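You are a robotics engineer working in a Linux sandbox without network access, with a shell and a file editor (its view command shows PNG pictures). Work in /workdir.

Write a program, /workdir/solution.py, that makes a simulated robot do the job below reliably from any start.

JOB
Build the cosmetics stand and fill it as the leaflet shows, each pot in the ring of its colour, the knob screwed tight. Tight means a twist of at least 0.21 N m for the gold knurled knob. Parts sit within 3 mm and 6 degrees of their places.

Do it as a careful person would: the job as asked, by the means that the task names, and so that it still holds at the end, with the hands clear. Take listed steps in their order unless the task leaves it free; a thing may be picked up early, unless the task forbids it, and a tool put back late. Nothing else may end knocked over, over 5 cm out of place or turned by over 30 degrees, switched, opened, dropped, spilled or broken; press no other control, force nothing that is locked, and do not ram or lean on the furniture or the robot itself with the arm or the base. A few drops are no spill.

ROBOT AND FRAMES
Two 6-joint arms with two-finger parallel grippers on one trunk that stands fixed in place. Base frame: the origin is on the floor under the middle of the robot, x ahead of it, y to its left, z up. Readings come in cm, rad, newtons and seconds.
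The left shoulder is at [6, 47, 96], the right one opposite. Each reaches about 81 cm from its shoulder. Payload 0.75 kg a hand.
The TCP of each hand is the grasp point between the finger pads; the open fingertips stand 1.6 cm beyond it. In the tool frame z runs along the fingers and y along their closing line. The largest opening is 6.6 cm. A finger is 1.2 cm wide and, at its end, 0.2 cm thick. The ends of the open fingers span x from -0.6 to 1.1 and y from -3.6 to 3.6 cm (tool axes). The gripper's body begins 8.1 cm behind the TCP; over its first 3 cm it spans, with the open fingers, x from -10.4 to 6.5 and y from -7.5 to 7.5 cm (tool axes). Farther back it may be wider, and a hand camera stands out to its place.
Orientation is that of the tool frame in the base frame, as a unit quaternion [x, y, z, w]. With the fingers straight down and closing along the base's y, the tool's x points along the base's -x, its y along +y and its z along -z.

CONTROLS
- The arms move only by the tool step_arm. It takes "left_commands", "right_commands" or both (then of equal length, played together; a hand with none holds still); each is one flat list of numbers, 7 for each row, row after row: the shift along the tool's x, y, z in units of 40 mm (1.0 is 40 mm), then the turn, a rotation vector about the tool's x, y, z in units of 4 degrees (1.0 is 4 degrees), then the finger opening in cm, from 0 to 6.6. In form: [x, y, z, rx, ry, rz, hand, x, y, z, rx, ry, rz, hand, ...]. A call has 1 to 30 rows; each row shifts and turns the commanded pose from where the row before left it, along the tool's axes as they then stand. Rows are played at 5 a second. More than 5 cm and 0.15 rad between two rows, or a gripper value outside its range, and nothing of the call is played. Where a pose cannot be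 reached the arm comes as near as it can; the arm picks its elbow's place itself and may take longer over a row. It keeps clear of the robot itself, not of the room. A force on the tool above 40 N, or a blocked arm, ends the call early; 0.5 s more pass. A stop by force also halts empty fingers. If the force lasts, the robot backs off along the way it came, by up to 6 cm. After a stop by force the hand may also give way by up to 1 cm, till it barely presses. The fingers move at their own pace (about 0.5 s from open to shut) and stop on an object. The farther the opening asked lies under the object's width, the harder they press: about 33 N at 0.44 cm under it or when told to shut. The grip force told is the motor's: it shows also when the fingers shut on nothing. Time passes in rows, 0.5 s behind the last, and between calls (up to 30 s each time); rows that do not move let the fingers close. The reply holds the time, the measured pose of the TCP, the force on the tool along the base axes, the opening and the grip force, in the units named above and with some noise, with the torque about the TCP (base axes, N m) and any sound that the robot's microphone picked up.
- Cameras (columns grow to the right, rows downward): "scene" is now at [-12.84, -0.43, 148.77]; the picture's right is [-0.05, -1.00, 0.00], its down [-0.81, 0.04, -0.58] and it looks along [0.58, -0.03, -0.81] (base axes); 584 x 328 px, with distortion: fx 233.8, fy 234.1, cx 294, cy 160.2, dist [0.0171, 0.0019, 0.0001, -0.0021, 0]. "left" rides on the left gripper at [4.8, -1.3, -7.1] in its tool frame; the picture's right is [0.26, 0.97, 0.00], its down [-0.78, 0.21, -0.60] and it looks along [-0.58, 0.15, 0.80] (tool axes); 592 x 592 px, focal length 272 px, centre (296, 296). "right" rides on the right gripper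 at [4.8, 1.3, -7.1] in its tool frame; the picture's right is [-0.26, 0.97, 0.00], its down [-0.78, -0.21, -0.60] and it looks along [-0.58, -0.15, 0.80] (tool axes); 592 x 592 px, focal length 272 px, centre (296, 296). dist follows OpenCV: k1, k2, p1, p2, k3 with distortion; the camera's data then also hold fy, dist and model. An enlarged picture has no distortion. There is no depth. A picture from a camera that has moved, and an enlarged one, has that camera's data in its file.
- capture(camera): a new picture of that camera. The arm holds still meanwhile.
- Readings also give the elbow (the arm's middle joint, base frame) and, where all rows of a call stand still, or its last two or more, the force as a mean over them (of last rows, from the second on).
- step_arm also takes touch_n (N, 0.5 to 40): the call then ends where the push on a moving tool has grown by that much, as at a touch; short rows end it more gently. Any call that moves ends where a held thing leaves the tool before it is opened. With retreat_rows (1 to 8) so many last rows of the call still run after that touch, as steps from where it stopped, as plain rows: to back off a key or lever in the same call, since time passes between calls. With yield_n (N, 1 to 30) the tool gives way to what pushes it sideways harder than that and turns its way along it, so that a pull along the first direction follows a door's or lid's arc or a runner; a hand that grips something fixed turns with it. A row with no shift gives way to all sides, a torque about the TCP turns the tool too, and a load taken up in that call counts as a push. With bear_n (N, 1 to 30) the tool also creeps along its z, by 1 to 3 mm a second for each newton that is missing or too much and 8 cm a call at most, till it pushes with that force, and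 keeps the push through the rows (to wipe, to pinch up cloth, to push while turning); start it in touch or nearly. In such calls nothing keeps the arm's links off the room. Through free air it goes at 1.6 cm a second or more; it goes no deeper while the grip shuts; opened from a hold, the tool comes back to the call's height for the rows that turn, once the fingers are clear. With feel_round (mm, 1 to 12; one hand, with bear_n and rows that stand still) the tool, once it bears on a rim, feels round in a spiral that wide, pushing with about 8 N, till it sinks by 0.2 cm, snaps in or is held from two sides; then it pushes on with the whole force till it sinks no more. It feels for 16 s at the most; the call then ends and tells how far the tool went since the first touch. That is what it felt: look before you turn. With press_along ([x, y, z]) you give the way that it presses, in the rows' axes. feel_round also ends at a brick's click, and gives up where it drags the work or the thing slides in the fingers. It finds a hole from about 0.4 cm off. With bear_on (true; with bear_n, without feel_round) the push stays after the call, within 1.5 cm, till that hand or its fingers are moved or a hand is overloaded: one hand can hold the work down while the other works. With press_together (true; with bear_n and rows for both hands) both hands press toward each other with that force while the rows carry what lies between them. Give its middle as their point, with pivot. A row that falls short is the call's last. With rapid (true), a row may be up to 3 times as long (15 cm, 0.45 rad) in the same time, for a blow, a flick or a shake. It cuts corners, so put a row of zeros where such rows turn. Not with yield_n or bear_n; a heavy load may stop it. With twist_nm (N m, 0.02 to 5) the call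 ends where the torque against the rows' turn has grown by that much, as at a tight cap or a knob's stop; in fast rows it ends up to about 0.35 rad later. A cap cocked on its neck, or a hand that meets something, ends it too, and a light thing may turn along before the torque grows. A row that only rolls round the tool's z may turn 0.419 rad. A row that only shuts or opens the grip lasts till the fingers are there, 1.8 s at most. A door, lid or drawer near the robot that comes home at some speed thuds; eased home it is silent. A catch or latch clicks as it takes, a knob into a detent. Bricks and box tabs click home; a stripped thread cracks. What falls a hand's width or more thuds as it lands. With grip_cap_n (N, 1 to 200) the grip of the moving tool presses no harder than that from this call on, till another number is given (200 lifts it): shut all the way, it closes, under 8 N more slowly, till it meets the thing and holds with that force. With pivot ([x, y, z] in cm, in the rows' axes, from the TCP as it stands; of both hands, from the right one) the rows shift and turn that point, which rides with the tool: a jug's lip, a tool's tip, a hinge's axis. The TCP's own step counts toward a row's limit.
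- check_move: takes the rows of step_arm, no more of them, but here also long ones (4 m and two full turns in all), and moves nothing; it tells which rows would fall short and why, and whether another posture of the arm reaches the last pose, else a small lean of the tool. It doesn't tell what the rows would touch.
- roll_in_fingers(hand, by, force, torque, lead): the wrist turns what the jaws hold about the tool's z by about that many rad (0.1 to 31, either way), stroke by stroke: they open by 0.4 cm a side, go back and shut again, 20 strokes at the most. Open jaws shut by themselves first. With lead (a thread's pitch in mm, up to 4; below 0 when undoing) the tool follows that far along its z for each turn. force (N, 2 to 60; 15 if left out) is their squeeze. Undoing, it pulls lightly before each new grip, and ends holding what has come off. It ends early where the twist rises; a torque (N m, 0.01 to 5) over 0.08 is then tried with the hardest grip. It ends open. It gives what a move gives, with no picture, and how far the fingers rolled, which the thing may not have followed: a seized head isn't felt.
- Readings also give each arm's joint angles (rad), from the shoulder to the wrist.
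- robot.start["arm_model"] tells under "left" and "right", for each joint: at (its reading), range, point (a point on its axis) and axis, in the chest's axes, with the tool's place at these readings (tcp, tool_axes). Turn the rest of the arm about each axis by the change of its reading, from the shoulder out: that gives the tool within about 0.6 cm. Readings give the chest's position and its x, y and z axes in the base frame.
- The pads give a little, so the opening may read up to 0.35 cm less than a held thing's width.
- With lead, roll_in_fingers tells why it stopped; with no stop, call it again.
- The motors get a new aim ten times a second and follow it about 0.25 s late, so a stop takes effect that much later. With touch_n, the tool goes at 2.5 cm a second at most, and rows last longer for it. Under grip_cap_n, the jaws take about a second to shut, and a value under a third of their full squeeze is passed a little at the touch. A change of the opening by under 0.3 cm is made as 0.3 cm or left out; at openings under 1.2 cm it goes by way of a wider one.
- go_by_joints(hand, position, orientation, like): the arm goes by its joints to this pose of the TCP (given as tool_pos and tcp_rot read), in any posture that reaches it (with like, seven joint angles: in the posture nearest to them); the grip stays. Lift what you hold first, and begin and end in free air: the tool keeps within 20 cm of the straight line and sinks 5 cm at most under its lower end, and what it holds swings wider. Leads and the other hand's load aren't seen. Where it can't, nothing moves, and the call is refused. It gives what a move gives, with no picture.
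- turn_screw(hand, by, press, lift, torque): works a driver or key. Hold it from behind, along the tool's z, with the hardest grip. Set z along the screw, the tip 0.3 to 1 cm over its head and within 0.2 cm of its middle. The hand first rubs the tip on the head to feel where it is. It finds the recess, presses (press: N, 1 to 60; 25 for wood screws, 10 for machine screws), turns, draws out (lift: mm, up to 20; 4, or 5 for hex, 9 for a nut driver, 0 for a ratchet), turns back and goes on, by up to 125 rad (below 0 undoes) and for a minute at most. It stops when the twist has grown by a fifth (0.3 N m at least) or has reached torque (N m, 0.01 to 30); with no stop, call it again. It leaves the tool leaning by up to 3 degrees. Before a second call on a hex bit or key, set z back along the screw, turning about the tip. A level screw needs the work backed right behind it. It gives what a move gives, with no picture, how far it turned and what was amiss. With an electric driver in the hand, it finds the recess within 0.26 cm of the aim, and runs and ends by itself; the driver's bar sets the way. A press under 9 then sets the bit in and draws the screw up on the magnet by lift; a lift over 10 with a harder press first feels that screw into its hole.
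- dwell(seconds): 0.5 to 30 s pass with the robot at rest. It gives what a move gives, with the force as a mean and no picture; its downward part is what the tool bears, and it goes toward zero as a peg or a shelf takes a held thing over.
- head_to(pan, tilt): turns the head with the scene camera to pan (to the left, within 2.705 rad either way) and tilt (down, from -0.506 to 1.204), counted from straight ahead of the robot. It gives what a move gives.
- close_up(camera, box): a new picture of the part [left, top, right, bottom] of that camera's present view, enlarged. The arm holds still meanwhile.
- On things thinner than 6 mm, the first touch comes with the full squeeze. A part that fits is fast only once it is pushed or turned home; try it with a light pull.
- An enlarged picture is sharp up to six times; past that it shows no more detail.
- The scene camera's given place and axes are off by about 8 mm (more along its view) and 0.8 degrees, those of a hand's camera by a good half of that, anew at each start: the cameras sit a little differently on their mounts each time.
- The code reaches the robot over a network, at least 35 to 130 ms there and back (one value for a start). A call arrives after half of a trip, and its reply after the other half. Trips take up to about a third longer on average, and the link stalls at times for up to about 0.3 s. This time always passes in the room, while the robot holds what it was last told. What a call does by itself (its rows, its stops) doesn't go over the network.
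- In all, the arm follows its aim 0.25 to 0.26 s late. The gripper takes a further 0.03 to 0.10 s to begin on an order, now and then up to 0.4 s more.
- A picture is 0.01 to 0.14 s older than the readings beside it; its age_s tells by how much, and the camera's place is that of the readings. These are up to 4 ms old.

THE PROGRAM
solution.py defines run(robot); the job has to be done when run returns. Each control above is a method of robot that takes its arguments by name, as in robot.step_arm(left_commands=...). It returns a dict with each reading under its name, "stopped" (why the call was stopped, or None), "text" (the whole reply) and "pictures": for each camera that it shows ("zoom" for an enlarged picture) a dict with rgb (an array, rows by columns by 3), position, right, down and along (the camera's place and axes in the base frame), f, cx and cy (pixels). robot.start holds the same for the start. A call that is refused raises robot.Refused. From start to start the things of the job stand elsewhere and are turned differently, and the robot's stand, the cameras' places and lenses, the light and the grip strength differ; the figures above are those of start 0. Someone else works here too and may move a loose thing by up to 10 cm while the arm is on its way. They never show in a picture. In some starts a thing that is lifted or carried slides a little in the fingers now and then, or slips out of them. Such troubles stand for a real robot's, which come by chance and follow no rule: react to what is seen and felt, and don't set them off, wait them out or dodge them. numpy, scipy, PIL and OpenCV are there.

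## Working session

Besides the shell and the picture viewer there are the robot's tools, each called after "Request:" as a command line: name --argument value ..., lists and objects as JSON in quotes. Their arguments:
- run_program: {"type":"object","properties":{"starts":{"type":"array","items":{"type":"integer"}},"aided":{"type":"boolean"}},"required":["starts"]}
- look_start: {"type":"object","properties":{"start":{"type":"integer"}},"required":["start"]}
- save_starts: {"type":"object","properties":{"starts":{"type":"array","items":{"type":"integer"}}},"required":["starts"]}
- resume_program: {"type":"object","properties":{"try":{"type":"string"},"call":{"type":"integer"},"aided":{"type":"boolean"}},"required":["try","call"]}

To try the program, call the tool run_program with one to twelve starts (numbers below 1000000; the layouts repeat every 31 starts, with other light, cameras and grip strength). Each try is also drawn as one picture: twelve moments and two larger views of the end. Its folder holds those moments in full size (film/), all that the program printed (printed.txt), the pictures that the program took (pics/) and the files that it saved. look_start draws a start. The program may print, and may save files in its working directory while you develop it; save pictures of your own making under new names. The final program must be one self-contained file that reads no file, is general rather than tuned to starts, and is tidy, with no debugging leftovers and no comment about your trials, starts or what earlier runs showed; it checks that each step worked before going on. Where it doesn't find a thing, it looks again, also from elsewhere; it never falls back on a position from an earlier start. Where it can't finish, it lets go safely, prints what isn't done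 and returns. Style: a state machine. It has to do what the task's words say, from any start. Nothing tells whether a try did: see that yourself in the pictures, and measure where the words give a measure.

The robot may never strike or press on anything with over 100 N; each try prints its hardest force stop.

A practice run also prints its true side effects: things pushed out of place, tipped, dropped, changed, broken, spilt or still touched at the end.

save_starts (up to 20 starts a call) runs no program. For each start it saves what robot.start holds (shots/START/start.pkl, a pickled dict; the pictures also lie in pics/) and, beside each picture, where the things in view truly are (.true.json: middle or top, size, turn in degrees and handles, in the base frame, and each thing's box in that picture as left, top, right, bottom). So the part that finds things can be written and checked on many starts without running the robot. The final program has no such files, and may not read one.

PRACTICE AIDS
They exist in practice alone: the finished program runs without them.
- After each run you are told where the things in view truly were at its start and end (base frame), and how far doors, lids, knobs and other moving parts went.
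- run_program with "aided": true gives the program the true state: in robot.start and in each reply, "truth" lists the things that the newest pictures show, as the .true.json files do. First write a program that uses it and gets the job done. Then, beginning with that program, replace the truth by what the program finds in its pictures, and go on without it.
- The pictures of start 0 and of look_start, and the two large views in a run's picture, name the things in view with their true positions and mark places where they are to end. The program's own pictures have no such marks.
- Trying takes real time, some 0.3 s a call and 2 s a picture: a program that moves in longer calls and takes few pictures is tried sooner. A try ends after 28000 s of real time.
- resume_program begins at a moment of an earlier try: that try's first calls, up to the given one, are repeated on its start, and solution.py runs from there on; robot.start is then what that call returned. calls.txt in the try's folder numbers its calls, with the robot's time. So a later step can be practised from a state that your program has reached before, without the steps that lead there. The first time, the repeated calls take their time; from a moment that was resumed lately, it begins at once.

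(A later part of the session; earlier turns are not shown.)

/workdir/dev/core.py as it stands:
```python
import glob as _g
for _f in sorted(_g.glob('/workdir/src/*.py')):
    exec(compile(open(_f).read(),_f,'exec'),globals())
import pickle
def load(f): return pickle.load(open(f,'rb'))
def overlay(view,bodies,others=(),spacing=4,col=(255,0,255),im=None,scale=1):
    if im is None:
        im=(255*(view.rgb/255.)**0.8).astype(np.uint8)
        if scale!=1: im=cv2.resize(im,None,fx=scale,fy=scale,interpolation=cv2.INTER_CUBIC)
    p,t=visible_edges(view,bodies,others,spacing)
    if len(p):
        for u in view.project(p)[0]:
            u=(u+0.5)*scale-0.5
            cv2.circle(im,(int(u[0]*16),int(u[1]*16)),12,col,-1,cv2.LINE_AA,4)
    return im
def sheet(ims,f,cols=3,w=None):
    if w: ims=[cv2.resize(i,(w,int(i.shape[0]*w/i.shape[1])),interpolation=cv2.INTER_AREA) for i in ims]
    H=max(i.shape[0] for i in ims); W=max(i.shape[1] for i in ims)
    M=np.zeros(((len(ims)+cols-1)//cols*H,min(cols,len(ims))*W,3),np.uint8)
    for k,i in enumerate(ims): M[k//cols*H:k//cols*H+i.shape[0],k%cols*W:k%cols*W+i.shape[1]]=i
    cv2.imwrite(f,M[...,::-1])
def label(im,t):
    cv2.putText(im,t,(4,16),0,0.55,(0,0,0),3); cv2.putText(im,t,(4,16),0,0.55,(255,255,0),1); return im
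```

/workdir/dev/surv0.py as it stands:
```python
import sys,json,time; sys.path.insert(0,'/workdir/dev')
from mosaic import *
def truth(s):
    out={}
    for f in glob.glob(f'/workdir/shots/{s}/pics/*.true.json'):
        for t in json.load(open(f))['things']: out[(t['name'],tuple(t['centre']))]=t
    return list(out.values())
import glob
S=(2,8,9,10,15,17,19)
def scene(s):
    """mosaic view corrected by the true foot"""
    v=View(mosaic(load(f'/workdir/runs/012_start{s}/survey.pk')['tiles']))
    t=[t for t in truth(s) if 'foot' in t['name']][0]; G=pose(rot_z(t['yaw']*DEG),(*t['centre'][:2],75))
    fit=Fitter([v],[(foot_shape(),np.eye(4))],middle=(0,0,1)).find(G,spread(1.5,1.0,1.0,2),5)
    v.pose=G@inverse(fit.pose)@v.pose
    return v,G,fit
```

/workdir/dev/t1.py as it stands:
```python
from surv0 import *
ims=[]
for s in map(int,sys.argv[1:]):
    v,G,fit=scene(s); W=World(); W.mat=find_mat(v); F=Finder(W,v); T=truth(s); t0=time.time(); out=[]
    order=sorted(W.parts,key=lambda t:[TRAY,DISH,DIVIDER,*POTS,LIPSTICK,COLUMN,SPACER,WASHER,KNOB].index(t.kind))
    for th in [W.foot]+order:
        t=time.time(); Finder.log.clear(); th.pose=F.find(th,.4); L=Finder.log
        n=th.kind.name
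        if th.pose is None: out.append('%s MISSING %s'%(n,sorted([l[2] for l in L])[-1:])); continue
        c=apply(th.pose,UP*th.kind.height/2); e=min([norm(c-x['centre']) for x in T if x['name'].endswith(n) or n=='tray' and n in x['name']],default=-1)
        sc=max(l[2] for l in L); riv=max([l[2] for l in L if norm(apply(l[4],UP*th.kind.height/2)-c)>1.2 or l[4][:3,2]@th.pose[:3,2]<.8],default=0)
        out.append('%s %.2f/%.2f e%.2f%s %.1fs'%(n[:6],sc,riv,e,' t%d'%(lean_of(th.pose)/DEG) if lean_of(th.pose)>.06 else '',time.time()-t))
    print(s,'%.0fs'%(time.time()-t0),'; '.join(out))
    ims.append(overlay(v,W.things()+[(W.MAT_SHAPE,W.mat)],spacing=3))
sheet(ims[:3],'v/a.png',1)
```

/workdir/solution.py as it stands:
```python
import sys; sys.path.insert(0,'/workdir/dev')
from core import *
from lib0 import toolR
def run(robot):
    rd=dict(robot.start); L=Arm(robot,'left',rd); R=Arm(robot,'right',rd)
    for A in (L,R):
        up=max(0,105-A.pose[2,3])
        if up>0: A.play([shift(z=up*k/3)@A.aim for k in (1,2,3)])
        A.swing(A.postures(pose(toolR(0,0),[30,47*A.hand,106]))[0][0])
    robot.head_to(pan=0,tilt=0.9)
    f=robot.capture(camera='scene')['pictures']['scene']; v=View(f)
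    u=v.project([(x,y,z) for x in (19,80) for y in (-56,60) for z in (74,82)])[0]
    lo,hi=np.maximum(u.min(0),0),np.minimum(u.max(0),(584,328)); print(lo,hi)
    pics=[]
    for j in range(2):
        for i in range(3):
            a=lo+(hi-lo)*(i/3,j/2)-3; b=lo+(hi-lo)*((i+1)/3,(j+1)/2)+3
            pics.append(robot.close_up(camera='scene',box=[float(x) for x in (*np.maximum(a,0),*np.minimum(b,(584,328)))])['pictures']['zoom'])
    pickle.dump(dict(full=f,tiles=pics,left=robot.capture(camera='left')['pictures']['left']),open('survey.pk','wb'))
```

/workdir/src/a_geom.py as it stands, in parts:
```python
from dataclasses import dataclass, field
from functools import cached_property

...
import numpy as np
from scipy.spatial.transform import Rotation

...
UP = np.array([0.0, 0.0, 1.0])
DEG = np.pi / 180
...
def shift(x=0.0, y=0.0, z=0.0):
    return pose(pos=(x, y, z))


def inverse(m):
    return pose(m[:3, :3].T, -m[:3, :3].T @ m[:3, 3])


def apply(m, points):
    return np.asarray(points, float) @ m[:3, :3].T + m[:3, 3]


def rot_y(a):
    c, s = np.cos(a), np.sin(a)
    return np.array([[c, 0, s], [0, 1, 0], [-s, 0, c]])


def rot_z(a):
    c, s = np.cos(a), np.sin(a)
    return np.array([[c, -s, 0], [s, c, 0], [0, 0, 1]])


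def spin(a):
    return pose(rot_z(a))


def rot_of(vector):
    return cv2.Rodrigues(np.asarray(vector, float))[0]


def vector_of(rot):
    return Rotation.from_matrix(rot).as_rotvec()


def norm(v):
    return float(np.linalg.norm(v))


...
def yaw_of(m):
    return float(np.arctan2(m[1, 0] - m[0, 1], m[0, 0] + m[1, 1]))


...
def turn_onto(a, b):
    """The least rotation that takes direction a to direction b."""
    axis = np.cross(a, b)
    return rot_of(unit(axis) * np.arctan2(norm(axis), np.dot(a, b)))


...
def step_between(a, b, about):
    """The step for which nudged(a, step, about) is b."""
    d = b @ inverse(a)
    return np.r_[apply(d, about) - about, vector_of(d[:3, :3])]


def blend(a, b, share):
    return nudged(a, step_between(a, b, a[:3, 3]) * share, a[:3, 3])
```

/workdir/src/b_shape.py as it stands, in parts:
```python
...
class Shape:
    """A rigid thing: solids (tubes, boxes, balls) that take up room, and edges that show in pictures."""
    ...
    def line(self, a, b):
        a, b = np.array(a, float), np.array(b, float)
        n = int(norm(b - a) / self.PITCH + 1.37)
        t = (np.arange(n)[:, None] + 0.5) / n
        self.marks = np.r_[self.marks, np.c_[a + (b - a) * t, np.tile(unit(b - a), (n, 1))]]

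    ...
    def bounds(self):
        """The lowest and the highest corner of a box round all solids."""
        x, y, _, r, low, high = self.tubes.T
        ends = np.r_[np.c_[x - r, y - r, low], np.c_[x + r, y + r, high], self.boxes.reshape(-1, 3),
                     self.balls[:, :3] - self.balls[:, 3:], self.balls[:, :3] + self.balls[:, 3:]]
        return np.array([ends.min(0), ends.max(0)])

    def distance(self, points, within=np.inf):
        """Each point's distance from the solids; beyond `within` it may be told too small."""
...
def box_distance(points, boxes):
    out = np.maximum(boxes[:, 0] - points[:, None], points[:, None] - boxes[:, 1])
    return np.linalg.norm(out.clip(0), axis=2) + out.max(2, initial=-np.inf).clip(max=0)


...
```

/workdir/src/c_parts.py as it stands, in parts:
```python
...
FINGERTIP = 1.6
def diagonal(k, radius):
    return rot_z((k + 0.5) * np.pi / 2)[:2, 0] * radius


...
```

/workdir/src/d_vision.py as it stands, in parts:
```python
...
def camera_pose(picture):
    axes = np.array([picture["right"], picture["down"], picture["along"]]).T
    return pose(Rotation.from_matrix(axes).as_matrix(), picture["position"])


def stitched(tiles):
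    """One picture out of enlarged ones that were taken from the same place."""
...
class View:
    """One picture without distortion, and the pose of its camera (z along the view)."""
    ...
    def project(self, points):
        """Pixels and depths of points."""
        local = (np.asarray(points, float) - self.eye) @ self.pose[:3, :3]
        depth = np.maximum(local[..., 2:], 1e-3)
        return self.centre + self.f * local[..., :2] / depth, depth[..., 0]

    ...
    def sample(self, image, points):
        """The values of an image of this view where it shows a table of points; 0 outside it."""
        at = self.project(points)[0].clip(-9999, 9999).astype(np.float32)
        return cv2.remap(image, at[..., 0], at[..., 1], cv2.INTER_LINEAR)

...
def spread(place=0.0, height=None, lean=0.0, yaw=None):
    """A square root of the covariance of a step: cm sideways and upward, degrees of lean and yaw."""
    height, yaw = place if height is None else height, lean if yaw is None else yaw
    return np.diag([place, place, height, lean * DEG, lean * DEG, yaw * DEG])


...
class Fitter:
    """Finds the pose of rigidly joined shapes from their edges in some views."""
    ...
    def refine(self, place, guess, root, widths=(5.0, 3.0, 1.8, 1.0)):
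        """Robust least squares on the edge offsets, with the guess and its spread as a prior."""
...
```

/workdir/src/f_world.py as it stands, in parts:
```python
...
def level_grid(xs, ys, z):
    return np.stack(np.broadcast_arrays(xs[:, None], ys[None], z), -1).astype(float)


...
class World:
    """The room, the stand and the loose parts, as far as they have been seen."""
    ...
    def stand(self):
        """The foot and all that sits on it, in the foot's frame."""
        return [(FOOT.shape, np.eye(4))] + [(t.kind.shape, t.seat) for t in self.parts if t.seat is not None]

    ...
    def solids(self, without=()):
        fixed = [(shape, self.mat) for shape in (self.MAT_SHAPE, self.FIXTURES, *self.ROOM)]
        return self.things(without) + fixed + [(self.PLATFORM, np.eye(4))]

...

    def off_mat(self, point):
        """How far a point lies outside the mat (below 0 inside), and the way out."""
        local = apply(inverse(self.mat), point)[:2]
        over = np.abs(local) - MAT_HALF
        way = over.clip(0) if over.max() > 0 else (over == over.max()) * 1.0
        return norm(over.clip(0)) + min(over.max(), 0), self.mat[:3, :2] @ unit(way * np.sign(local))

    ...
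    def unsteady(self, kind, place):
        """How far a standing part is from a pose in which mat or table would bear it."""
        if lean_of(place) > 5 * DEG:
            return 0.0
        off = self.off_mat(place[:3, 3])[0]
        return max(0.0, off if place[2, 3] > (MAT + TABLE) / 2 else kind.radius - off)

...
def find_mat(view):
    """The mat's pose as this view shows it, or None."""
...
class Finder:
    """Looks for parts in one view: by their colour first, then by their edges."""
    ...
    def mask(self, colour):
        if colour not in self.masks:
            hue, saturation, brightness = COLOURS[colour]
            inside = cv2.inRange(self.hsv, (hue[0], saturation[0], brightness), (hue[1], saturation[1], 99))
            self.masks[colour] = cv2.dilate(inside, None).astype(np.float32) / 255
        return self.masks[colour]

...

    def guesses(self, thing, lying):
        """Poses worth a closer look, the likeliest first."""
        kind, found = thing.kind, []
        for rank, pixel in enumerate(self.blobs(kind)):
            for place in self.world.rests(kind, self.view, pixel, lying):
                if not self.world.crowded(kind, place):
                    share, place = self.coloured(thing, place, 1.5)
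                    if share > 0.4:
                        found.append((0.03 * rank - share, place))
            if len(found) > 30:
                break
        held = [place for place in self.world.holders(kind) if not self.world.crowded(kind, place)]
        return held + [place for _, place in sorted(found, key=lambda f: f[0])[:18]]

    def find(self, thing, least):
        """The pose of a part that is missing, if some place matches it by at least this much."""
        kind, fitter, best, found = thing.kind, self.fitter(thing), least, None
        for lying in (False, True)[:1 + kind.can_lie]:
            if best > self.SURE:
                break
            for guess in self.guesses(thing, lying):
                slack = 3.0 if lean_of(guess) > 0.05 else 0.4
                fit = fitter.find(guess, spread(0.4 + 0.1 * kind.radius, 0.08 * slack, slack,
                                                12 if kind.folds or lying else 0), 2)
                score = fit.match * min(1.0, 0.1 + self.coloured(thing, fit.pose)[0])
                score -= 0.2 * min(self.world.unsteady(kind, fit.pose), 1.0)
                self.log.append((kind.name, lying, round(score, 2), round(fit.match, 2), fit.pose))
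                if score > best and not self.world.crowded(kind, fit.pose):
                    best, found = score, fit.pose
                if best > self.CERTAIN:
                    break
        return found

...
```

```bash
cd /workdir
cp dev/t1.py dev/tfind.py
cat > src/e_arm.py <<'E'


# ------------------------------------------------------------------ arms

class Trouble(Exception):
    """A step did not work as planned."""


class Linkage:
    """Kinematics and bulk of one arm; joint angles are counted alike on both sides."""

    UPPER, CRANK, FORE, HAND = np.hypot(30, 6), np.arctan2(6, 30), 30.0, 19.97
    REACH = 59.0
    LOW = np.array([-2.0, -1.60, 0.15, -2.6, 0.25, -2.9])
    HIGH = np.array([2.0, 1.15, 2.80, 2.6, 2.05, 2.9])

    def __init__(self, hand, chest):
        self.hand, self.shoulder = hand, np.array(chest, float) + (6, 47 * hand, 0)
        self.finger = np.array([(x, r + 0.05 * (FINGERTIP - z), z, r)
                                for z in (1.45, 1.0, 0.4, -0.3, -1.1, -2.0, -3.0, -4.2, -5.5, -7.0)
                                for r in [np.interp(z, (-4, 1.6), (1.05, 0.13))]
                                for half in [np.interp(z, (-6, -5, 1.6), (2.0, 2.7, 0.6)) - r]
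                                for x in np.linspace(-half, half, 4 if z > -2.5 else 3)])
        self.palm = np.array([(x, y, -9.3, 1.7) for x in (-1.2, 1.2) for y in np.linspace(-6.2, 6.2, 7)]
                             + [(-1.4, y, -12.0, 3.1) for y in (-1.5, 1.5)]
                             + [(x, y, -12.3, 2.6) for x in (-5.5, -7.5, -9.5) for y in (-1, 1)]
                             + [(3.5, -1.4 * hand, -9.0, 1.5), (5.4, -1.45 * hand, -7.9, 1.8), (0, 0, -16, 3.8)])

    def chain(self, q):
        """The tool's pose, and the places of wrist and elbow."""
        waist = rot_z(q[0])
        elbow = self.shoulder + waist @ rot_y(q[1] + self.CRANK)[:, 2] * self.UPPER
        fore = waist @ rot_y(q[1] + q[2])
        wrist = elbow + fore[:, 2] * self.FORE
        rot = fore @ rot_z(q[3]) @ rot_y(q[4]) @ rot_z(q[5])
        return pose(rot, wrist + rot[:, 2] * self.HAND), wrist, elbow

    def tool(self, q):
        return self.chain(q)[0]

    def wrist(self, tools):
        """The wrist's place, counted from the shoulder."""
        return tools[..., :3, 3] - tools[..., :3, 2] * self.HAND - self.shoulder

    def posture(self, tools):
        """The joint angles for each tool pose, with the wrist bent forward."""
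        w = self.wrist(tools)
        span = np.linalg.norm(w, axis=-1)
        waist = np.arctan2(w[..., 1], w[..., 0])
        bend = np.arccos(np.clip((span ** 2 - self.UPPER ** 2 - self.FORE ** 2) / (2 * self.UPPER * self.FORE), -1, 1))
        upper = np.arccos(w[..., 2] / span) - np.arctan2(self.FORE * np.sin(bend), self.UPPER + self.FORE * np.cos(bend))
        cw, sw, cp, sp = np.cos(waist), np.sin(waist), np.cos(upper + bend), np.sin(upper + bend)
        fore = np.stack([np.stack(axis, -1) for axis in
                         ((cw * cp, sw * cp, -sp), (-sw, cw, 0 * sw), (cw * sp, sw * sp, cp))], -2)
        r = fore @ tools[..., :3, :3]
        return np.stack([waist, upper - self.CRANK, bend + self.CRANK, np.arctan2(r[..., 1, 2], r[..., 0, 2]),
                         np.arccos(np.clip(r[..., 2, 2], -1, 1)), np.arctan2(r[..., 2, 1], -r[..., 2, 0])], -1)

    def reaches(self, tools, spare=0.0):
        q = self.posture(tools)
        within = ((q > self.LOW + 0.1 * spare) & (q < self.HIGH - 0.1 * spare)).all(-1)
        return within & (np.linalg.norm(self.wrist(tools), axis=-1) < self.REACH - spare)

    def fingers(self, opening):
        """Balls (middle and radius) that fill the fingers, in the tool's frame."""
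        one = self.finger + (0, opening / 2, 0, 0)
        return np.r_[one, one * (1, -1, 1, 1)]

    def bulk(self, q, opening, load=()):
        """Balls that fill the forearm, the gripper and its load, in the base frame."""
        tool, wrist, elbow = self.chain(q)
        hand = np.r_[self.fingers(opening), self.palm, np.reshape(load, (-1, 4))]
        fore = np.c_[np.linspace(wrist, elbow, 6), np.full(6, 4.3)]
        return np.r_[np.c_[apply(tool, hand[:, :3]), hand[:, 3]], fore]


class Arm(Linkage):
    """One arm with its gripper and camera. Poses are true ones: the readings, put right by the joints' offsets."""

    OPEN = 6.6
    BACK_OFF = np.array([0.009, 0.032, 0.018, 0, 0, 0])

    def __init__(self, robot, side, readings):
        super().__init__(1 if side == "left" else -1, readings["chest position"])
        self.robot, self.side, self.readings = robot, side, readings
        self.offsets, self.mount_error = np.zeros(6), np.eye(4)
        self.mount = inverse(self.read_pose) @ camera_pose(readings["pictures"][side])
        self.lens = readings["pictures"][side]
        self.aim, self.opening = self.read_pose, self.OPEN
        self.park = self.posture(pose(rot_y(np.pi), (24, 39 * self.hand, 109)))

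    @property
    def read_pose(self):
        turn, place = (self.readings[f"{self.side}_{name}"] for name in ("tcp_rot", "tool_pos"))
        return pose(Rotation.from_quat(turn).as_matrix(), place)

    @property
    def joints(self):
        return self.posture(self.read_pose) + self.offsets

    @property
    def pose(self):
        return self.tool(self.joints)

    @property
    def width(self):
        return self.readings[f"{self.side}_gripper_width"]

    def read_of(self, true):
        return self.tool(self.posture(true) - self.offsets)

    def screen(self):
        """The fingers, as they hide things from the hand's own camera."""
        return Shape(self.fingers(self.width)), self.pose

    def look(self, points=None, margin=0.0):
        """A view of the hand's camera: the whole picture, or enlarged round some points."""
        box = None
        if points is not None:
            local = apply(inverse(self.pose @ self.mount_error @ self.mount), points)
            depth = np.maximum(local[:, 2:], 2.0)
            pixels = self.lens["f"] * local[:, :2] / depth + (self.lens["cx"], self.lens["cy"])
            whole = self.lens["rgb"].shape[0]
            size = max(np.ptp(pixels, axis=0).max() + 2 * margin * self.lens["f"] / depth.min(), whole / 4)
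            if size < 0.85 * whole:
                corner = ((pixels.min(0) + pixels.max(0) - size) / 2).clip(0, whole - size - 0.1)
                box = np.r_[corner, corner + size].round(1).tolist()
        if box:
            view = View(self.robot.close_up(camera=self.side, box=box)["pictures"]["zoom"])
        else:
            view = View(self.robot.capture(camera=self.side)["pictures"][self.side])
        view.read_joints = self.posture(view.pose @ inverse(self.mount))
        view.tool = self.tool(view.read_joints + self.offsets)
        view.pose = view.tool @ self.mount_error @ self.mount
        return view

    def call(self, control, **arguments):
        try:
            reply = getattr(self.robot, control)(**arguments)
        except self.robot.Refused as refusal:
            self.aim = self.read_pose
            raise Trouble(f"the {self.side} arm refused a move: {refusal}")
        self.readings.update({k: v for k, v in reply.items() if k != "pictures"})
        return reply

    def play(self, aims, **options):
        """Steps the command through these poses, one row each."""
        for first in range(0, len(aims), 30):
            rows = []
            for aim in aims[first:first + 30]:
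                step = inverse(self.aim) @ aim
                move, turn = (step[:3, 3] / 4).round(3), (vector_of(step[:3, :3]) / (4 * DEG)).round(3)
                self.aim = self.aim @ pose(rot_of(turn * 4 * DEG), move * 4)
                rows += [*move.tolist(), *turn.tolist(), float(self.opening)]
            reply = self.call("step_arm", **{f"{self.side}_commands": rows}, **options)
            if reply["stopped"]:
                self.aim = self.read_pose
                raise Trouble(f"the {self.side} arm stopped: {reply['stopped']}")

    @staticmethod
    def paced(path, shift_step, turn_step):
        """Poses along a path (a function of the share of the way), at most these steps apart, easing in and out."""
        shares = np.linspace(0, 1, 25)
        poses = [path(share) for share in shares]
        steps = np.array([step_between(a, b, a[:3, 3]) for a, b in zip(poses, poses[1:])])
        sizes = np.maximum(np.linalg.norm(steps[:, :3], axis=1) / shift_step, np.linalg.norm(steps[:, 3:], axis=1) / turn_step)
        way = np.r_[0, np.cumsum(sizes + 1e-6)]
        speeds = np.ones(int(way[-1]) + (3 if way[-1] > 2 else 1))
        if len(speeds) > 3:
            speeds[[0, 1, -2, -1]] = 0.3, 0.7, 0.7, 0.3
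        return [path(share) for share in np.interp(np.cumsum(speeds) / speeds.sum() * way[-1], way, shares)]

    def sag(self, q):
        """How far the joints give way under the arm's own weight."""
        return np.zeros(6)

    def travel(self, postures, speed=1.0):
        """Goes through these postures, with all joints moving evenly between them."""
        aims, here = [], self.posture(self.aim)
        for q in postures:
            there = q - self.offsets - self.sag(q)
            aims += self.paced(lambda share: self.tool(here + share * (there - here)), 4.4 * speed, 0.13 * speed)
            here = there
        self.play(aims)
        if norm(self.pose[:3, 3] - self.tool(postures[-1])[:3, 3]) > 4:
            self.aim = self.read_pose
            raise Trouble(f"the {self.side} arm fell short")

    def glide(self, move, step=1.5, **options):
        """Shifts the tool in a straight line."""
        start, move = self.aim, self.read_pose[:3, :3] @ self.pose[:3, :3].T @ move
        self.play(self.paced(lambda share: shift(*move * share) @ start, step, 1.0), **options)

    def steer(self, target, step=2.0):
        """Moves and turns the tool in a straight line by what lies between it and the target."""
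        start, end = self.aim, self.read_of(target) @ inverse(self.read_pose) @ self.aim
        self.play(self.paced(lambda share: blend(start, end, share), step, 0.08))

    def settle(self, point, target, tolerance, rounds=5):
        """Brings a point of the tool's frame to a target. The joints stick, so each try comes from the same side."""
        for done in range(rounds + 1):
            miss = target - apply(self.pose, point)
            if done == rounds or done and norm(miss) < tolerance:
                return norm(miss)
            aim = shift(*self.read_pose[:3, :3] @ self.pose[:3, :3].T @ miss * (0.75 if done > 1 else 1)) @ self.aim
            q = self.posture(aim)
            back = shift(*self.chain(q - self.BACK_OFF)[1] - self.chain(q)[1]) @ aim
            self.play([blend(self.aim, back, 0.5), back, blend(back, aim, 0.5), aim])

    def grip(self, opening, **options):
        self.opening = opening
        self.play([self.aim], **options)

    def swing(self, q):
        """Goes by the joints to a posture."""
        aim = self.tool(q)
        signs = np.array([-self.hand, 1, 1, -self.hand, 1, -self.hand])
        reply = self.call("go_by_joints", hand=self.side, position=aim[:3, 3].tolist(),
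                          orientation=Rotation.from_matrix(aim[:3, :3]).as_quat().tolist(),
                          like=np.insert(q * signs, 2, 0).tolist())
        self.aim = self.read_pose if reply["stopped"] else aim
        if reply["stopped"]:
            raise Trouble(f"the {self.side} arm stopped: {reply['stopped']}")

    def stow(self):
        """Goes to the parking posture without knowing the room: folded close when it starts on the outer side."""
        q = self.joints
        if q[0] * self.hand > -0.1:
            folded = np.array([q[0], -1.0, 1.9, 0, 2.0, np.pi / 2 * self.hand])
            self.swing(folded)
            self.swing(np.r_[self.park[0], folded[1:]])
        elif self.pose[2, 3] < self.tool(self.park)[2, 3] - 3:
            self.swing(np.minimum(q + (0, -0.22, 0, 0, 0.22, 0), self.HIGH))
        self.swing(self.park)


class Head:
    """The scene camera, which stays turned to the table."""

    def __init__(self, robot):
        self.robot, self.correction = robot, np.eye(4)
        robot.head_to(pan=0.0, tilt=0.9)
        self.whole = View(robot.capture(camera="scene")["pictures"]["scene"])

    def look(self, points, columns=1, rows=1):
        """A view round some points, stitched from enlarged pictures."""
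        pixels = self.whole.project(apply(inverse(self.correction), points))[0]
        low, high = pixels.min(0).clip(0, self.whole.size - 20), pixels.max(0).clip(20, self.whole.size)
        tile, tiles = (high - low) / (columns, rows), []
        for at in np.ndindex(columns, rows):
            box = np.r_[(low + tile * at - 3).clip(0), np.minimum(low + tile * at + tile + 3, self.whole.size)]
            tiles.append(self.robot.close_up(camera="scene", box=box.tolist())["pictures"]["zoom"])
        view = View(stitched(tiles))
        view.pose = self.correction @ view.pose
        return view
E
cat > src/g_cal.py <<'E'


# ------------------------------------------------------------------ calibration

class Calibration:
    """Finds each arm's joint offsets and the seat of its camera from views of the stand's foot."""

    SPREAD = np.r_[np.full(6, 3 * DEG), np.full(3, 0.5), np.full(3, 0.5 * DEG)]
    NOISE = np.r_[np.full(3, 0.03), np.full(3, 0.1 * DEG)]
    MIDDLE = UP * 2

    def __init__(self, arms, foot):
        self.arms, self.foot, self.sightings = arms, foot, []
        self.values = np.zeros(12 * len(arms) + 3)

    @staticmethod
    def camera(arm, read_joints, errors):
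        return arm.tool(read_joints + errors[:6]) @ pose(rot_of(errors[9:]), errors[6:9]) @ arm.mount

    def viewpoints(self, arm, is_free, count):
        """Free postures whose views of the foot together tell the most."""
        rng, middle, options = np.random.default_rng(0), apply(self.foot, self.MIDDLE), []
        for _ in range(6000):
            ray = -rot_z(rng.uniform(0, 2 * np.pi)) @ rot_y(rng.uniform(0.1, 1.0))[:, 2]
            turn = turn_onto(UP, ray) @ rot_z(rng.uniform(0, 2 * np.pi)) @ rot_y(rng.uniform(0, 0.4))
            tool = pose(turn @ rot_z(rng.uniform(0, 2 * np.pi)), middle - ray * rng.uniform(27, 44)) @ inverse(arm.mount)
            q = arm.posture(tool)
            if len(options) < 150 and arm.reaches(tool, 2.0) and np.abs(q[[3, 5]]).max() < 2 and is_free(arm, q):
                camera = tool @ arm.mount
                effects = [step_between(camera, self.camera(arm, q, e * 0.01), middle) * 100 for e in np.diag(self.SPREAD)]
                options.append((q, (effects / self.NOISE) @ (effects / self.NOISE).T))
        known, chosen = np.eye(12), []
        while options and len(chosen) < count:
            q, gain = options.pop(np.argmin([np.trace(np.linalg.inv(known + gain)) for _, gain in options]))
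            known = known + gain
            chosen.append(q)
        return chosen

    def misses(self, values):
        foot = shift(*values[-3:-1]) @ self.foot @ spin(values[-1])
        out = []
        for index, read_joints, seen in self.sightings:
            camera = self.camera(self.arms[index], read_joints, values[12 * index:12 * index + 12])
            out.append(step_between(foot, camera @ seen, apply(foot, self.MIDDLE)) / self.NOISE)
        return np.array(out), foot

    def add(self, arm, view, foot):
        """Takes in one view's pose of the foot; gives the foot's pose from all views so far."""
        self.sightings.append((self.arms.index(arm), view.read_joints, inverse(view.pose) @ foot))
        spread_of = np.r_[np.tile(self.SPREAD, len(self.arms)), 2.0, 2.0, 3 * DEG]
        self.values = least_squares(lambda values: np.r_[self.misses(values)[0].ravel(), values / spread_of],
                                    self.values, x_scale=spread_of, loss="soft_l1", f_scale=2.0).x
        for index, arm in enumerate(self.arms):
            errors = self.values[12 * index:12 * index + 12]
            arm.offsets, arm.mount_error = errors[:6], pose(rot_of(errors[9:]), errors[6:9])
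        return self.misses(self.values)[1]
E
sed -i 's/^from scipy.spatial.transform import Rotation/from scipy.optimize import least_squares\nfrom scipy.spatial.transform import Rotation/' src/a_geom.py
python3 - <<'E'
import sys; sys.path.insert(0,'/workdir/dev')
from core import *
for hand in (1,-1):
    A=Linkage(hand,(0,0,96))
    q=np.array([0,-1.0,1.9,0,2.0,np.pi/2*hand]); T,w,e=A.chain(q); b=A.bulk(q,6.6)
    print(T[:3,3].round(1),w.round(1),e.round(1),'mount',apply(T,(-11,0,-12)).round(1),'max radius',(np.linalg.norm(b[:-6,:2]-A.shoulder[:2],axis=1)+b[:-6,3]).max().round(1))
    print(A.posture(pose(rot_y(np.pi),(24,39*hand,109))).round(2))
E
```

```text
[ 12.3  47.  116.5] [  7.5  47.  135.9] [-16.   47.  117.3] mount [  9.4  36.  128.2] max radius 13.0
[-0.42 -0.53  1.97  0.    1.71 -0.42]
[ 12.3 -47.  116.5] [  7.5 -47.  135.9] [-16.  -47.  117.3] mount [  9.4 -36.  128.2] max radius 13.0
[ 0.42 -0.53  1.97 -0.    1.71  0.42]
```

```bash
cd /workdir; sed -i 's/folded = np.array(\[q\[0\], -1.0, 1.9, 0, 2.0/folded = np.array([q[0], -0.87, 1.9, 0, 1.95/' src/e_arm.py
python3 - <<'E'
s=open('/workdir/src/f_world.py').read()
s=s.replace('''    def off_mat(self''','''    @staticmethod
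    def clearance(balls, solids):
        """The least gap between some balls and some solids, counted up to 3 cm."""
        least, middle = 3.0, balls[:, :3].mean(0)
        size = (np.linalg.norm(balls[:, :3] - middle, axis=1) + balls[:, 3]).max()
        for shape, place in solids:
            back = inverse(place)
            if box_distance(apply(back, middle)[None], shape.bounds[None])[0, 0] < size + least:
                least = min(least, (shape.distance(apply(back, balls[:, :3]), balls[:, 3] + least) - balls[:, 3]).min())
        return least

    def off_mat(self''')
s=s.replace("                score -= 0.2 * min(self.world.unsteady(kind, fit.pose), 1.0)\n","                score -= 0.2 * min(self.world.unsteady(kind, fit.pose), 1.0) + 0.05 * lying\n")
s=s.replace('''    def guesses(self''','''    def ring_colours(self):
        """For each colour, the number of the foot's ring that has it."""
        a = np.linspace(0, 2 * np.pi, 40)[:, None]
        rings = [np.c_[diagonal(k, RING_CIRCLE) + 2.27 * np.c_[np.cos(a), np.sin(a)], np.full(40, 1.59)] for k in range(4)]
        shares = {pot.colour: self.view.sample(self.mask(pot.colour), apply(self.world.foot.pose, rings)).mean(1)
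                  for pot in POTS}
        order = max(permutations(range(4)), key=lambda ks: sum(share[k] for share, k in zip(shares.values(), ks)))
        return dict(zip(shares, order))

    def guesses(self''')
open('/workdir/src/f_world.py','w').write(s)
E
sed -i 's/^from functools import cached_property/from functools import cached_property\nfrom itertools import permutations, product/' src/a_geom.py
cat > dev/run_cal.py <<'E'
import pickle,time
def run(robot):
    rd=dict(robot.start); arms=[Arm(robot,s,rd) for s in ('left','right')]; W=World(); log=[]; t0=time.time()
    for a in arms: a.stow()
    head=Head(robot); area=level_grid(np.array([19,80]),np.array([-56,60]),78).reshape(-1,3)
    area=np.r_[area+4*UP,area-4*UP]
    view=head.look(area,3,2); W.mat=find_mat(view); F=Finder(W,view); W.foot.pose=F.find(W.foot,.45)
    cal=Calibration(arms,W.foot.pose); solids=W.solids()
    def free(arm,q):
        b=arm.bulk(q,6.6); return (b[:-6,2]-b[:-6,3]).min()>100 and W.clearance(b+(0,0,0,2),solids)>2.5
    for a in arms:
        qs=cal.viewpoints(a,free,6); n=0
        while qs:
            q=qs.pop(np.argmin([np.abs(x-a.joints).max() for x in qs]))
            low=min((lambda b:(b[:-6,2]-b[:-6,3]).min())(a.bulk(a.joints+(q-a.joints)*s,6.6)) for s in np.linspace(0,1,9))
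            a.travel([q] if low>99.5 else [a.park,q]); log.append((a.posture(a.aim),a.posture(a.read_pose)))
            v=a.look(); ft=Fitter([v],W.stand(),[a.screen()],UP*2).find(W.foot.pose,spread(2,1.5,3.5) if n<3 else spread(1,1,2),5)
            z=a.look(apply(ft.pose,FOOT.shape.marks[:,:3][FOOT.shape.marks[:,2]<11]),.5)
            ft=Fitter([v,z],W.stand(),[a.screen()],UP*2).refine(ft.pose,ft.pose,spread(1,1,3))
            if ft.match>.55: W.foot.pose=cal.add(a,z,ft.pose); n+=1
            else: print('bad view',ft.match)
        a.travel([a.park])
    m=cal.misses(cal.values)[0]*cal.NOISE
    print('resid mm',(m[:,:3].std(0)*10).round(2),'deg',(m[:,3:].std(0)/DEG).round(2),'foot',W.foot.pose[:3,3].round(2),round(yaw_of(W.foot.pose)/DEG%90,1))
    ft=Fitter([view],W.stand(),[],UP*2).find(W.foot.pose,spread(1.5,1.0,1.0,2),5)
    head.correction=W.foot.pose@inverse(ft.pose); view.pose=head.correction@view.pose
    W.mat=Fitter([view],[(W.MAT_SHAPE,np.eye(4))]).find(shift(*apply(head.correction,W.mat[:3,3])[:2],MAT),spread(1,0,0,2)).pose
    F=Finder(W,view); W.rings=F.ring_colours()
    for th in sorted(W.parts,key=lambda t:[TRAY,DISH,DIVIDER,*POTS,LIPSTICK,COLUMN,SPACER,WASHER,KNOB].index(t.kind)): th.pose=F.find(th,.45)
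    print('missing',[t.kind.name for t in W.parts if t.pose is None],list(W.rings.values()),'%.0fs'%(time.time()-t0),rd['time'])
    pickle.dump(dict(mat=W.mat,foot=W.foot.pose,rings=W.rings,parts=[t.pose for t in W.parts],log=log,rgb=view.rgb,f=view.f,centre=view.centre,pose=view.pose,cal=cal.values),open('world.pk','wb'))
E
cat > build.sh <<'E'
#!/bin/sh
# build.sh [extra dev files...] -> solution.py
cd /workdir; cat src/*.py "$@" > solution.py; python3 -c "import ast;ast.parse(open('solution.py').read())"; wc -l solution.py
E
chmod +x build.sh; ./build.sh dev/run_cal.py
```

```text
1284 solution.py
```

Request:
run_program --starts '[13,3]'

```text
start 13: the program ran to its end; ended at 110 s after 55 calls; force stops 0; side effects: none; picture: runs/013_start13/film.png
truly, at the start (base frame, cm): cream stand foot middle [51.8, 13.8, 85.3], turned -2.0 degrees; grooved cream column middle [66.1, 14.4, 78.5], turned -4.0 degrees; small green pot middle [43.4, -11.0, 77.1], turned -146.0 degrees; pink divider middle [60.5, -3.3, 78.0], turned 0.0 degrees; red lipstick middle [39.2, -21.0, 78.6], turned -55.0 degrees; small blue pot middle [41.3, -27.0, 77.1], turned 89.0 degrees; pink divider middle [60.5, -7.3, 78.0], turned 0.0 degrees; red lipstick middle [57.4, -30.1, 77.6], turned 155.0 degrees; small yellow pot middle [32.8, 6.8, 76.1], turned 56.0 degrees; pink divider middle [60.5, -11.3, 78.0], turned 0.0 degrees; red lipstick middle [53.3, -23.5, 78.6], turned -134.0 degrees; small purple pot middle [51.8, -10.4, 77.1], turned -49.0 degrees; pink divider middle [60.5, -15.3, 78.0], turned 0.0 degrees; red lipstick middle [65.1, -33.1, 77.6], turned -41.0 degrees; cream lipstick tray middle [68.0, 43.5, 76.3], turned 73.0 degrees; gold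 spacer middle [62.7, -0.4, 78.3], turned 76.0 degrees
truly, at the end (base frame, cm): cream stand foot middle [51.8, 13.8, 85.3], turned -2.0 degrees; grooved cream column middle [66.1, 14.4, 78.5], turned -4.0 degrees; small green pot middle [43.4, -11.0, 77.1], turned -146.0 degrees; pink divider middle [60.5, -3.3, 78.0], turned 0.0 degrees; red lipstick middle [39.2, -21.0, 78.6], turned -55.0 degrees; small blue pot middle [41.3, -27.0, 77.1], turned 89.0 degrees; pink divider middle [60.5, -7.3, 78.0], turned 0.0 degrees; red lipstick middle [57.4, -30.1, 77.6], turned 155.0 degrees; small yellow pot middle [32.8, 6.8, 76.1], turned 56.0 degrees; pink divider middle [60.5, -11.3, 78.0], turned 0.0 degrees; red lipstick middle [53.3, -23.5, 78.6], turned -134.0 degrees; small purple pot middle [51.8, -10.4, 77.1], turned -49.0 degrees; pink divider middle [60.5, -15.3, 78.0], turned 0.0 degrees; red lipstick middle [65.1, -33.1, 77.6], turned -41.0 degrees; cream lipstick tray middle [68.0, 43.5, 76.3], turned 73.0 degrees; gold spacer middle [62.7, -0.4, 78.3], turned 76.0 degrees
resid mm [0.26 0.5  0.23] deg [0.12 0.09 0.07] foot [51.82 13.17 75.  ] 87.6
missing [] [1, 3, 0, 2] 88s 109.7

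start 3: the program ran to its end; ended at 75 s after 50 calls; force stops 0; side effects: none; picture: runs/013_start3/film.png
truly, at the start (base frame, cm): cream stand foot middle [38.0, 5.8, 85.3], turned -90.0 degrees; grooved cream column middle [23.8, 4.8, 78.5], turned 49.0 degrees; small green pot middle [47.8, -28.8, 77.1], turned -162.0 degrees; pink divider middle [45.0, -9.2, 78.0], turned 0.0 degrees; red lipstick middle [27.5, -37.1, 77.6], turned 8.0 degrees; small blue pot middle [39.6, -37.2, 76.1], turned -156.0 degrees; pink divider middle [45.0, -13.2, 78.0], turned 0.0 degrees; red lipstick middle [33.0, -38.1, 77.6], turned 129.0 degrees; small yellow pot middle [51.5, 5.3, 77.1], turned 155.0 degrees; pink divider middle [45.0, -17.2, 78.0], turned 0.0 degrees; red lipstick middle [49.8, -39.7, 77.6], turned -65.0 degrees; small purple pot middle [22.4, -19.6, 77.1], turned -135.0 degrees; pink divider middle [45.0, -21.2, 78.0], turned 0.0 degrees; red lipstick middle [34.1, -20.6, 78.6], turned 32.0 degrees; cream lipstick tray middle [48.8, 41.3, 76.3], turned -67.0 degrees; gold spacer middle [40.2, 19.6, 78.3], turned -124.0 degrees
truly, at the end (base frame, cm): cream stand foot middle [38.0, 5.8, 85.3], turned -90.0 degrees; grooved cream column middle [23.8, 4.8, 78.5], turned 49.0 degrees; small green pot middle [47.8, -28.8, 77.1], turned -162.0 degrees; pink divider middle [45.0, -9.2, 78.0], turned 0.0 degrees; red lipstick middle [27.5, -37.1, 77.6], turned 8.0 degrees; small blue pot middle [39.6, -37.2, 76.1], turned -156.0 degrees; pink divider middle [45.0, -13.2, 78.0], turned 0.0 degrees; red lipstick middle [33.0, -38.1, 77.6], turned 129.0 degrees; small yellow pot middle [51.5, 5.3, 77.1], turned 155.0 degrees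; pink divider middle [45.0, -17.2, 78.0], turned 0.0 degrees; red lipstick middle [49.8, -39.7, 77.6], turned -65.0 degrees; small purple pot middle [22.4, -19.6, 77.1], turned -135.0 degrees; pink divider middle [45.0, -21.2, 78.0], turned 0.0 degrees; red lipstick middle [34.1, -20.6, 78.6], turned 32.0 degrees; cream lipstick tray middle [48.8, 41.3, 76.3], turned -67.0 degrees; gold spacer middle [40.2, 19.6, 78.3], turned -124.0 degrees
resid mm [0.33 0.39 0.8 ] deg [0.11 0.23 0.09] foot [37.4   6.04 74.98] 90.0
missing [] [0, 2, 3, 1] 72s 74.5
```

```bash
cd /workdir; sed -i 's/cal.viewpoints(a,free,6)/cal.viewpoints(a,free,14)/; s/cal=cal.values)/cal=cal.values,sight=cal.sightings,mounts=[a.mount for a in arms],sh=[a.shoulder for a in arms],pics=pics)/; s/log=\[\]; t0/log=[]; pics=[]; t0/; s/            if ft.match>.55: W/            pics.append([(x.rgb,x.f,x.centre,x.pose) for x in (v,z)]+[ft.pose,ft.match])\n            if ft.match>.55: W/' dev/run_cal.py; ./build.sh dev/run_cal.py
```

```text
1285 solution.py
```

Request:
run_program --starts '[3,0,5,16]'

```text
start 3: the program ran to its end; ended at 141 s after 99 calls; force stops 0; side effects: none; picture: runs/014_start3/film.png
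truly, at the start (base frame, cm): cream stand foot middle [38.0, 5.8, 85.3], turned -90.0 degrees; grooved cream column middle [23.8, 4.8, 78.5], turned 49.0 degrees; small green pot middle [47.8, -28.8, 77.1], turned -162.0 degrees; pink divider middle [45.0, -9.2, 78.0], turned 0.0 degrees; red lipstick middle [27.5, -37.1, 77.6], turned 8.0 degrees; small blue pot middle [39.6, -37.2, 76.1], turned -156.0 degrees; pink divider middle [45.0, -13.2, 78.0], turned 0.0 degrees; red lipstick middle [33.0, -38.1, 77.6], turned 129.0 degrees; small yellow pot middle [51.5, 5.3, 77.1], turned 155.0 degrees; pink divider middle [45.0, -17.2, 78.0], turned 0.0 degrees; red lipstick middle [49.8, -39.7, 77.6], turned -65.0 degrees; small purple pot middle [22.4, -19.6, 77.1], turned -135.0 degrees; pink divider middle [45.0, -21.2, 78.0], turned 0.0 degrees; red lipstick middle [34.1, -20.6, 78.6], turned 32.0 degrees; cream lipstick tray middle [48.8, 41.3, 76.3], turned -67.0 degrees; gold spacer middle [40.2, 19.6, 78.3], turned -124.0 degrees
truly, at the end (base frame, cm): cream stand foot middle [38.0, 5.8, 85.3], turned -90.0 degrees; grooved cream column middle [23.8, 4.8, 78.5], turned 49.0 degrees; small green pot middle [47.8, -28.8, 77.1], turned -162.0 degrees; pink divider middle [45.0, -9.2, 78.0], turned 0.0 degrees; red lipstick middle [27.5, -37.1, 77.6], turned 8.0 degrees; small blue pot middle [39.6, -37.2, 76.1], turned -156.0 degrees; pink divider middle [45.0, -13.2, 78.0], turned 0.0 degrees; red lipstick middle [33.0, -38.1, 77.6], turned 129.0 degrees; small yellow pot middle [51.5, 5.3, 77.1], turned 155.0 degrees; pink divider middle [45.0, -17.2, 78.0], turned 0.0 degrees; red lipstick middle [49.8, -39.7, 77.6], turned -65.0 degrees; small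 purple pot middle [22.4, -19.6, 77.1], turned -135.0 degrees; pink divider middle [45.0, -21.2, 78.0], turned 0.0 degrees; red lipstick middle [34.1, -20.6, 78.6], turned 32.0 degrees; cream lipstick tray middle [48.8, 41.3, 76.3], turned -67.0 degrees; gold spacer middle [40.2, 19.6, 78.3], turned -124.0 degrees
resid mm [0.59 0.56 0.89] deg [0.13 0.18 0.06] foot [37.47  6.01 74.98] 90.0
missing [] [0, 2, 3, 1] 136s 141.2

start 0: the program ran to its end; ended at 182 s after 108 calls; force stops 0; side effects: none; picture: runs/014_start0/film.png
truly, at the start (base frame, cm): cream stand foot middle [53.0, 0.8, 85.3], turned -90.0 degrees; grooved cream column middle [33.5, -10.9, 77.5], turned -56.0 degrees; small green pot middle [42.1, -43.9, 76.1], turned -174.0 degrees; pink divider middle [60.0, -14.2, 78.0], turned 0.0 degrees; red lipstick middle [34.4, -23.0, 77.6], turned -51.0 degrees; small blue pot middle [39.8, -32.1, 77.1], turned -166.0 degrees; pink divider middle [60.0, -18.2, 78.0], turned 0.0 degrees; red lipstick middle [53.4, -21.6, 78.6], turned 158.0 degrees; small yellow pot middle [37.0, 1.3, 77.1], turned 24.0 degrees; pink divider middle [60.0, -22.2, 78.0], turned 0.0 degrees; red lipstick middle [62.3, -41.4, 77.6], turned 100.0 degrees; small purple pot middle [50.0, -28.5, 77.1], turned -101.0 degrees; pink divider middle [60.0, -26.2, 78.0], turned 0.0 degrees; red lipstick middle [42.0, -21.3, 78.6], turned -35.0 degrees; cream lipstick tray middle [64.0, 33.4, 76.3], turned 35.0 degrees; gold spacer middle [53.3, -11.7, 78.3], turned -80.0 degrees
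truly, at the end (base frame, cm): cream stand foot middle [53.0, 0.8, 85.3], turned -90.0 degrees; grooved cream column middle [33.5, -10.9, 77.5], turned -56.0 degrees; small green pot middle [42.1, -43.9, 76.1], turned -174.0 degrees; pink divider middle [60.0, -14.2, 78.0], turned 0.0 degrees; red lipstick middle [34.4, -23.0, 77.6], turned -51.0 degrees; small blue pot middle [39.8, -32.1, 77.1], turned -166.0 degrees; pink divider middle [60.0, -18.2, 78.0], turned 0.0 degrees; red lipstick middle [53.4, -21.6, 78.6], turned 158.0 degrees; small yellow pot middle [37.0, 1.3, 77.1], turned 24.0 degrees; pink divider middle [60.0, -22.2, 78.0], turned 0.0 degrees; red lipstick middle [62.3, -41.4, 77.6], turned 100.0 degrees; small purple pot middle [50.0, -28.5, 77.1], turned -101.0 degrees; pink divider middle [60.0, -26.2, 78.0], turned 0.0 degrees; red lipstick middle [42.0, -21.3, 78.6], turned -35.0 degrees; cream lipstick tray middle [64.0, 33.4, 76.3], turned 35.0 degrees; gold spacer middle [53.3, -11.7, 78.3], turned -80.0 degrees
resid mm [0.37 0.56 0.52] deg [0.12 0.14 0.06] foot [53.27  0.16 74.99] 89.6
missing ['column', 'divider', 'divider', 'divider', 'divider', 'washer'] [0, 2, 3, 1] 162s 182.2

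start 5: the program ran to its end; ended at 167 s after 104 calls; force stops 0; side effects: none; picture: runs/014_start5/film.png
truly, at the start (base frame, cm): cream stand foot middle [47.4, 0.7, 85.3], turned -178.0 degrees; grooved cream column middle [42.8, -13.4, 78.5], turned -172.0 degrees; small green pot middle [49.6, -42.1, 76.1], turned 147.0 degrees; pink divider middle [60.0, -14.2, 78.0], turned 0.0 degrees; red lipstick middle [62.5, -34.1, 78.6], turned -90.0 degrees; small blue pot middle [34.0, -36.4, 76.6], turned 25.0 degrees; pink divider middle [60.0, -18.2, 78.0], turned 0.0 degrees; red lipstick middle [43.5, -23.9, 78.6], turned -121.0 degrees; small yellow pot middle [33.6, 5.1, 76.1], turned 119.0 degrees; pink divider middle [60.0, -22.2, 78.0], turned 0.0 degrees; red lipstick middle [36.9, -28.8, 78.6], turned 58.0 degrees; small purple pot middle [37.7, -20.1, 77.1], turned 132.0 degrees; pink divider middle [60.0, -26.2, 78.0], turned 0.0 degrees; red lipstick middle [49.2, -29.1, 78.6], turned 142.0 degrees; cream lipstick tray middle [59.3, 33.9, 76.3], turned -144.0 degrees; gold spacer middle [31.8, 12.2, 77.3], turned 160.0 degrees
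truly, at the end (base frame, cm): cream stand foot middle [47.4, 0.7, 85.3], turned -178.0 degrees; grooved cream column middle [42.8, -13.4, 78.5], turned -172.0 degrees; small green pot middle [49.6, -42.1, 76.1], turned 147.0 degrees; pink divider middle [60.0, -14.2, 78.0], turned 0.0 degrees; red lipstick middle [62.5, -34.1, 78.6], turned -90.0 degrees; small blue pot middle [34.0, -36.4, 76.6], turned 25.0 degrees; pink divider middle [60.0, -18.2, 78.0], turned 0.0 degrees; red lipstick middle [43.5, -23.9, 78.6], turned -121.0 degrees; small yellow pot middle [33.6, 5.1, 76.1], turned 119.0 degrees; pink divider middle [60.0, -22.2, 78.0], turned 0.0 degrees; red lipstick middle [36.9, -28.8, 78.6], turned 58.0 degrees; small purple pot middle [37.7, -20.1, 77.1], turned 132.0 degrees; pink divider middle [60.0, -26.2, 78.0], turned 0.0 degrees; red lipstick middle [49.2, -29.1, 78.6], turned 142.0 degrees; cream lipstick tray middle [59.3, 33.9, 76.3], turned -144.0 degrees; gold spacer middle [31.8, 12.2, 77.3], turned 160.0 degrees
resid mm [0.6  1.02 1.11] deg [0.27 0.15 0.13] foot [47.59  0.53 75.01] 2.1
missing [] [3, 1, 2, 0] 156s 166.5

start 16: the program ran to its end; ended at 153 s after 103 calls; force stops 0; side effects: none; picture: runs/014_start16/film.png
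truly, at the start (base frame, cm): cream stand foot middle [48.0, 0.8, 85.3], turned -90.0 degrees; grooved cream column middle [31.7, 1.4, 78.5], turned -155.0 degrees; small green pot middle [40.8, -22.2, 77.1], turned -30.0 degrees; pink divider middle [55.0, -14.2, 78.0], turned 0.0 degrees; red lipstick middle [53.3, -41.2, 77.6], turned -1.0 degrees; small blue pot middle [39.4, -37.8, 77.1], turned -69.0 degrees; pink divider middle [55.0, -18.2, 78.0], turned 0.0 degrees; red lipstick middle [46.8, -41.8, 77.6], turned 167.0 degrees; small yellow pot middle [31.9, -12.4, 77.1], turned -113.0 degrees; pink divider middle [55.0, -22.2, 78.0], turned 0.0 degrees; red lipstick middle [51.4, -36.6, 78.6], turned 78.0 degrees; small purple pot middle [58.7, -40.4, 76.6], turned -123.0 degrees; pink divider middle [55.0, -26.2, 78.0], turned 0.0 degrees; red lipstick middle [36.7, -44.2, 77.6], turned -47.0 degrees; cream lipstick tray middle [56.7, 35.4, 76.3], turned 98.0 degrees; gold spacer middle [56.5, 16.6, 78.3], turned 56.0 degrees
truly, at the end (base frame, cm): cream stand foot middle [48.0, 0.8, 85.3], turned -90.0 degrees; grooved cream column middle [31.7, 1.4, 78.5], turned -155.0 degrees; small green pot middle [40.8, -22.2, 77.1], turned -30.0 degrees; pink divider middle [55.0, -14.2, 78.0], turned 0.0 degrees; red lipstick middle [53.3, -41.2, 77.6], turned -1.0 degrees; small blue pot middle [39.4, -37.8, 77.1], turned -69.0 degrees; pink divider middle [55.0, -18.2, 78.0], turned 0.0 degrees; red lipstick middle [46.8, -41.8, 77.6], turned 167.0 degrees; small yellow pot middle [31.9, -12.4, 77.1], turned -113.0 degrees; pink divider middle [55.0, -22.2, 78.0], turned 0.0 degrees; red lipstick middle [51.4, -36.6, 78.6], turned 78.0 degrees;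 small purple pot middle [58.7, -40.4, 76.6], turned -123.0 degrees; pink divider middle [55.0, -26.2, 78.0], turned 0.0 degrees; red lipstick middle [36.7, -44.2, 77.6], turned -47.0 degrees; cream lipstick tray middle [56.7, 35.4, 76.3], turned 98.0 degrees; gold spacer middle [56.5, 16.6, 78.3], turned 56.0 degrees
resid mm [0.58 0.58 0.75] deg [0.19 0.24 0.12] foot [47.2   0.64 74.99] 0.3
missing [] [0, 2, 3, 1] 136s 153.3
```

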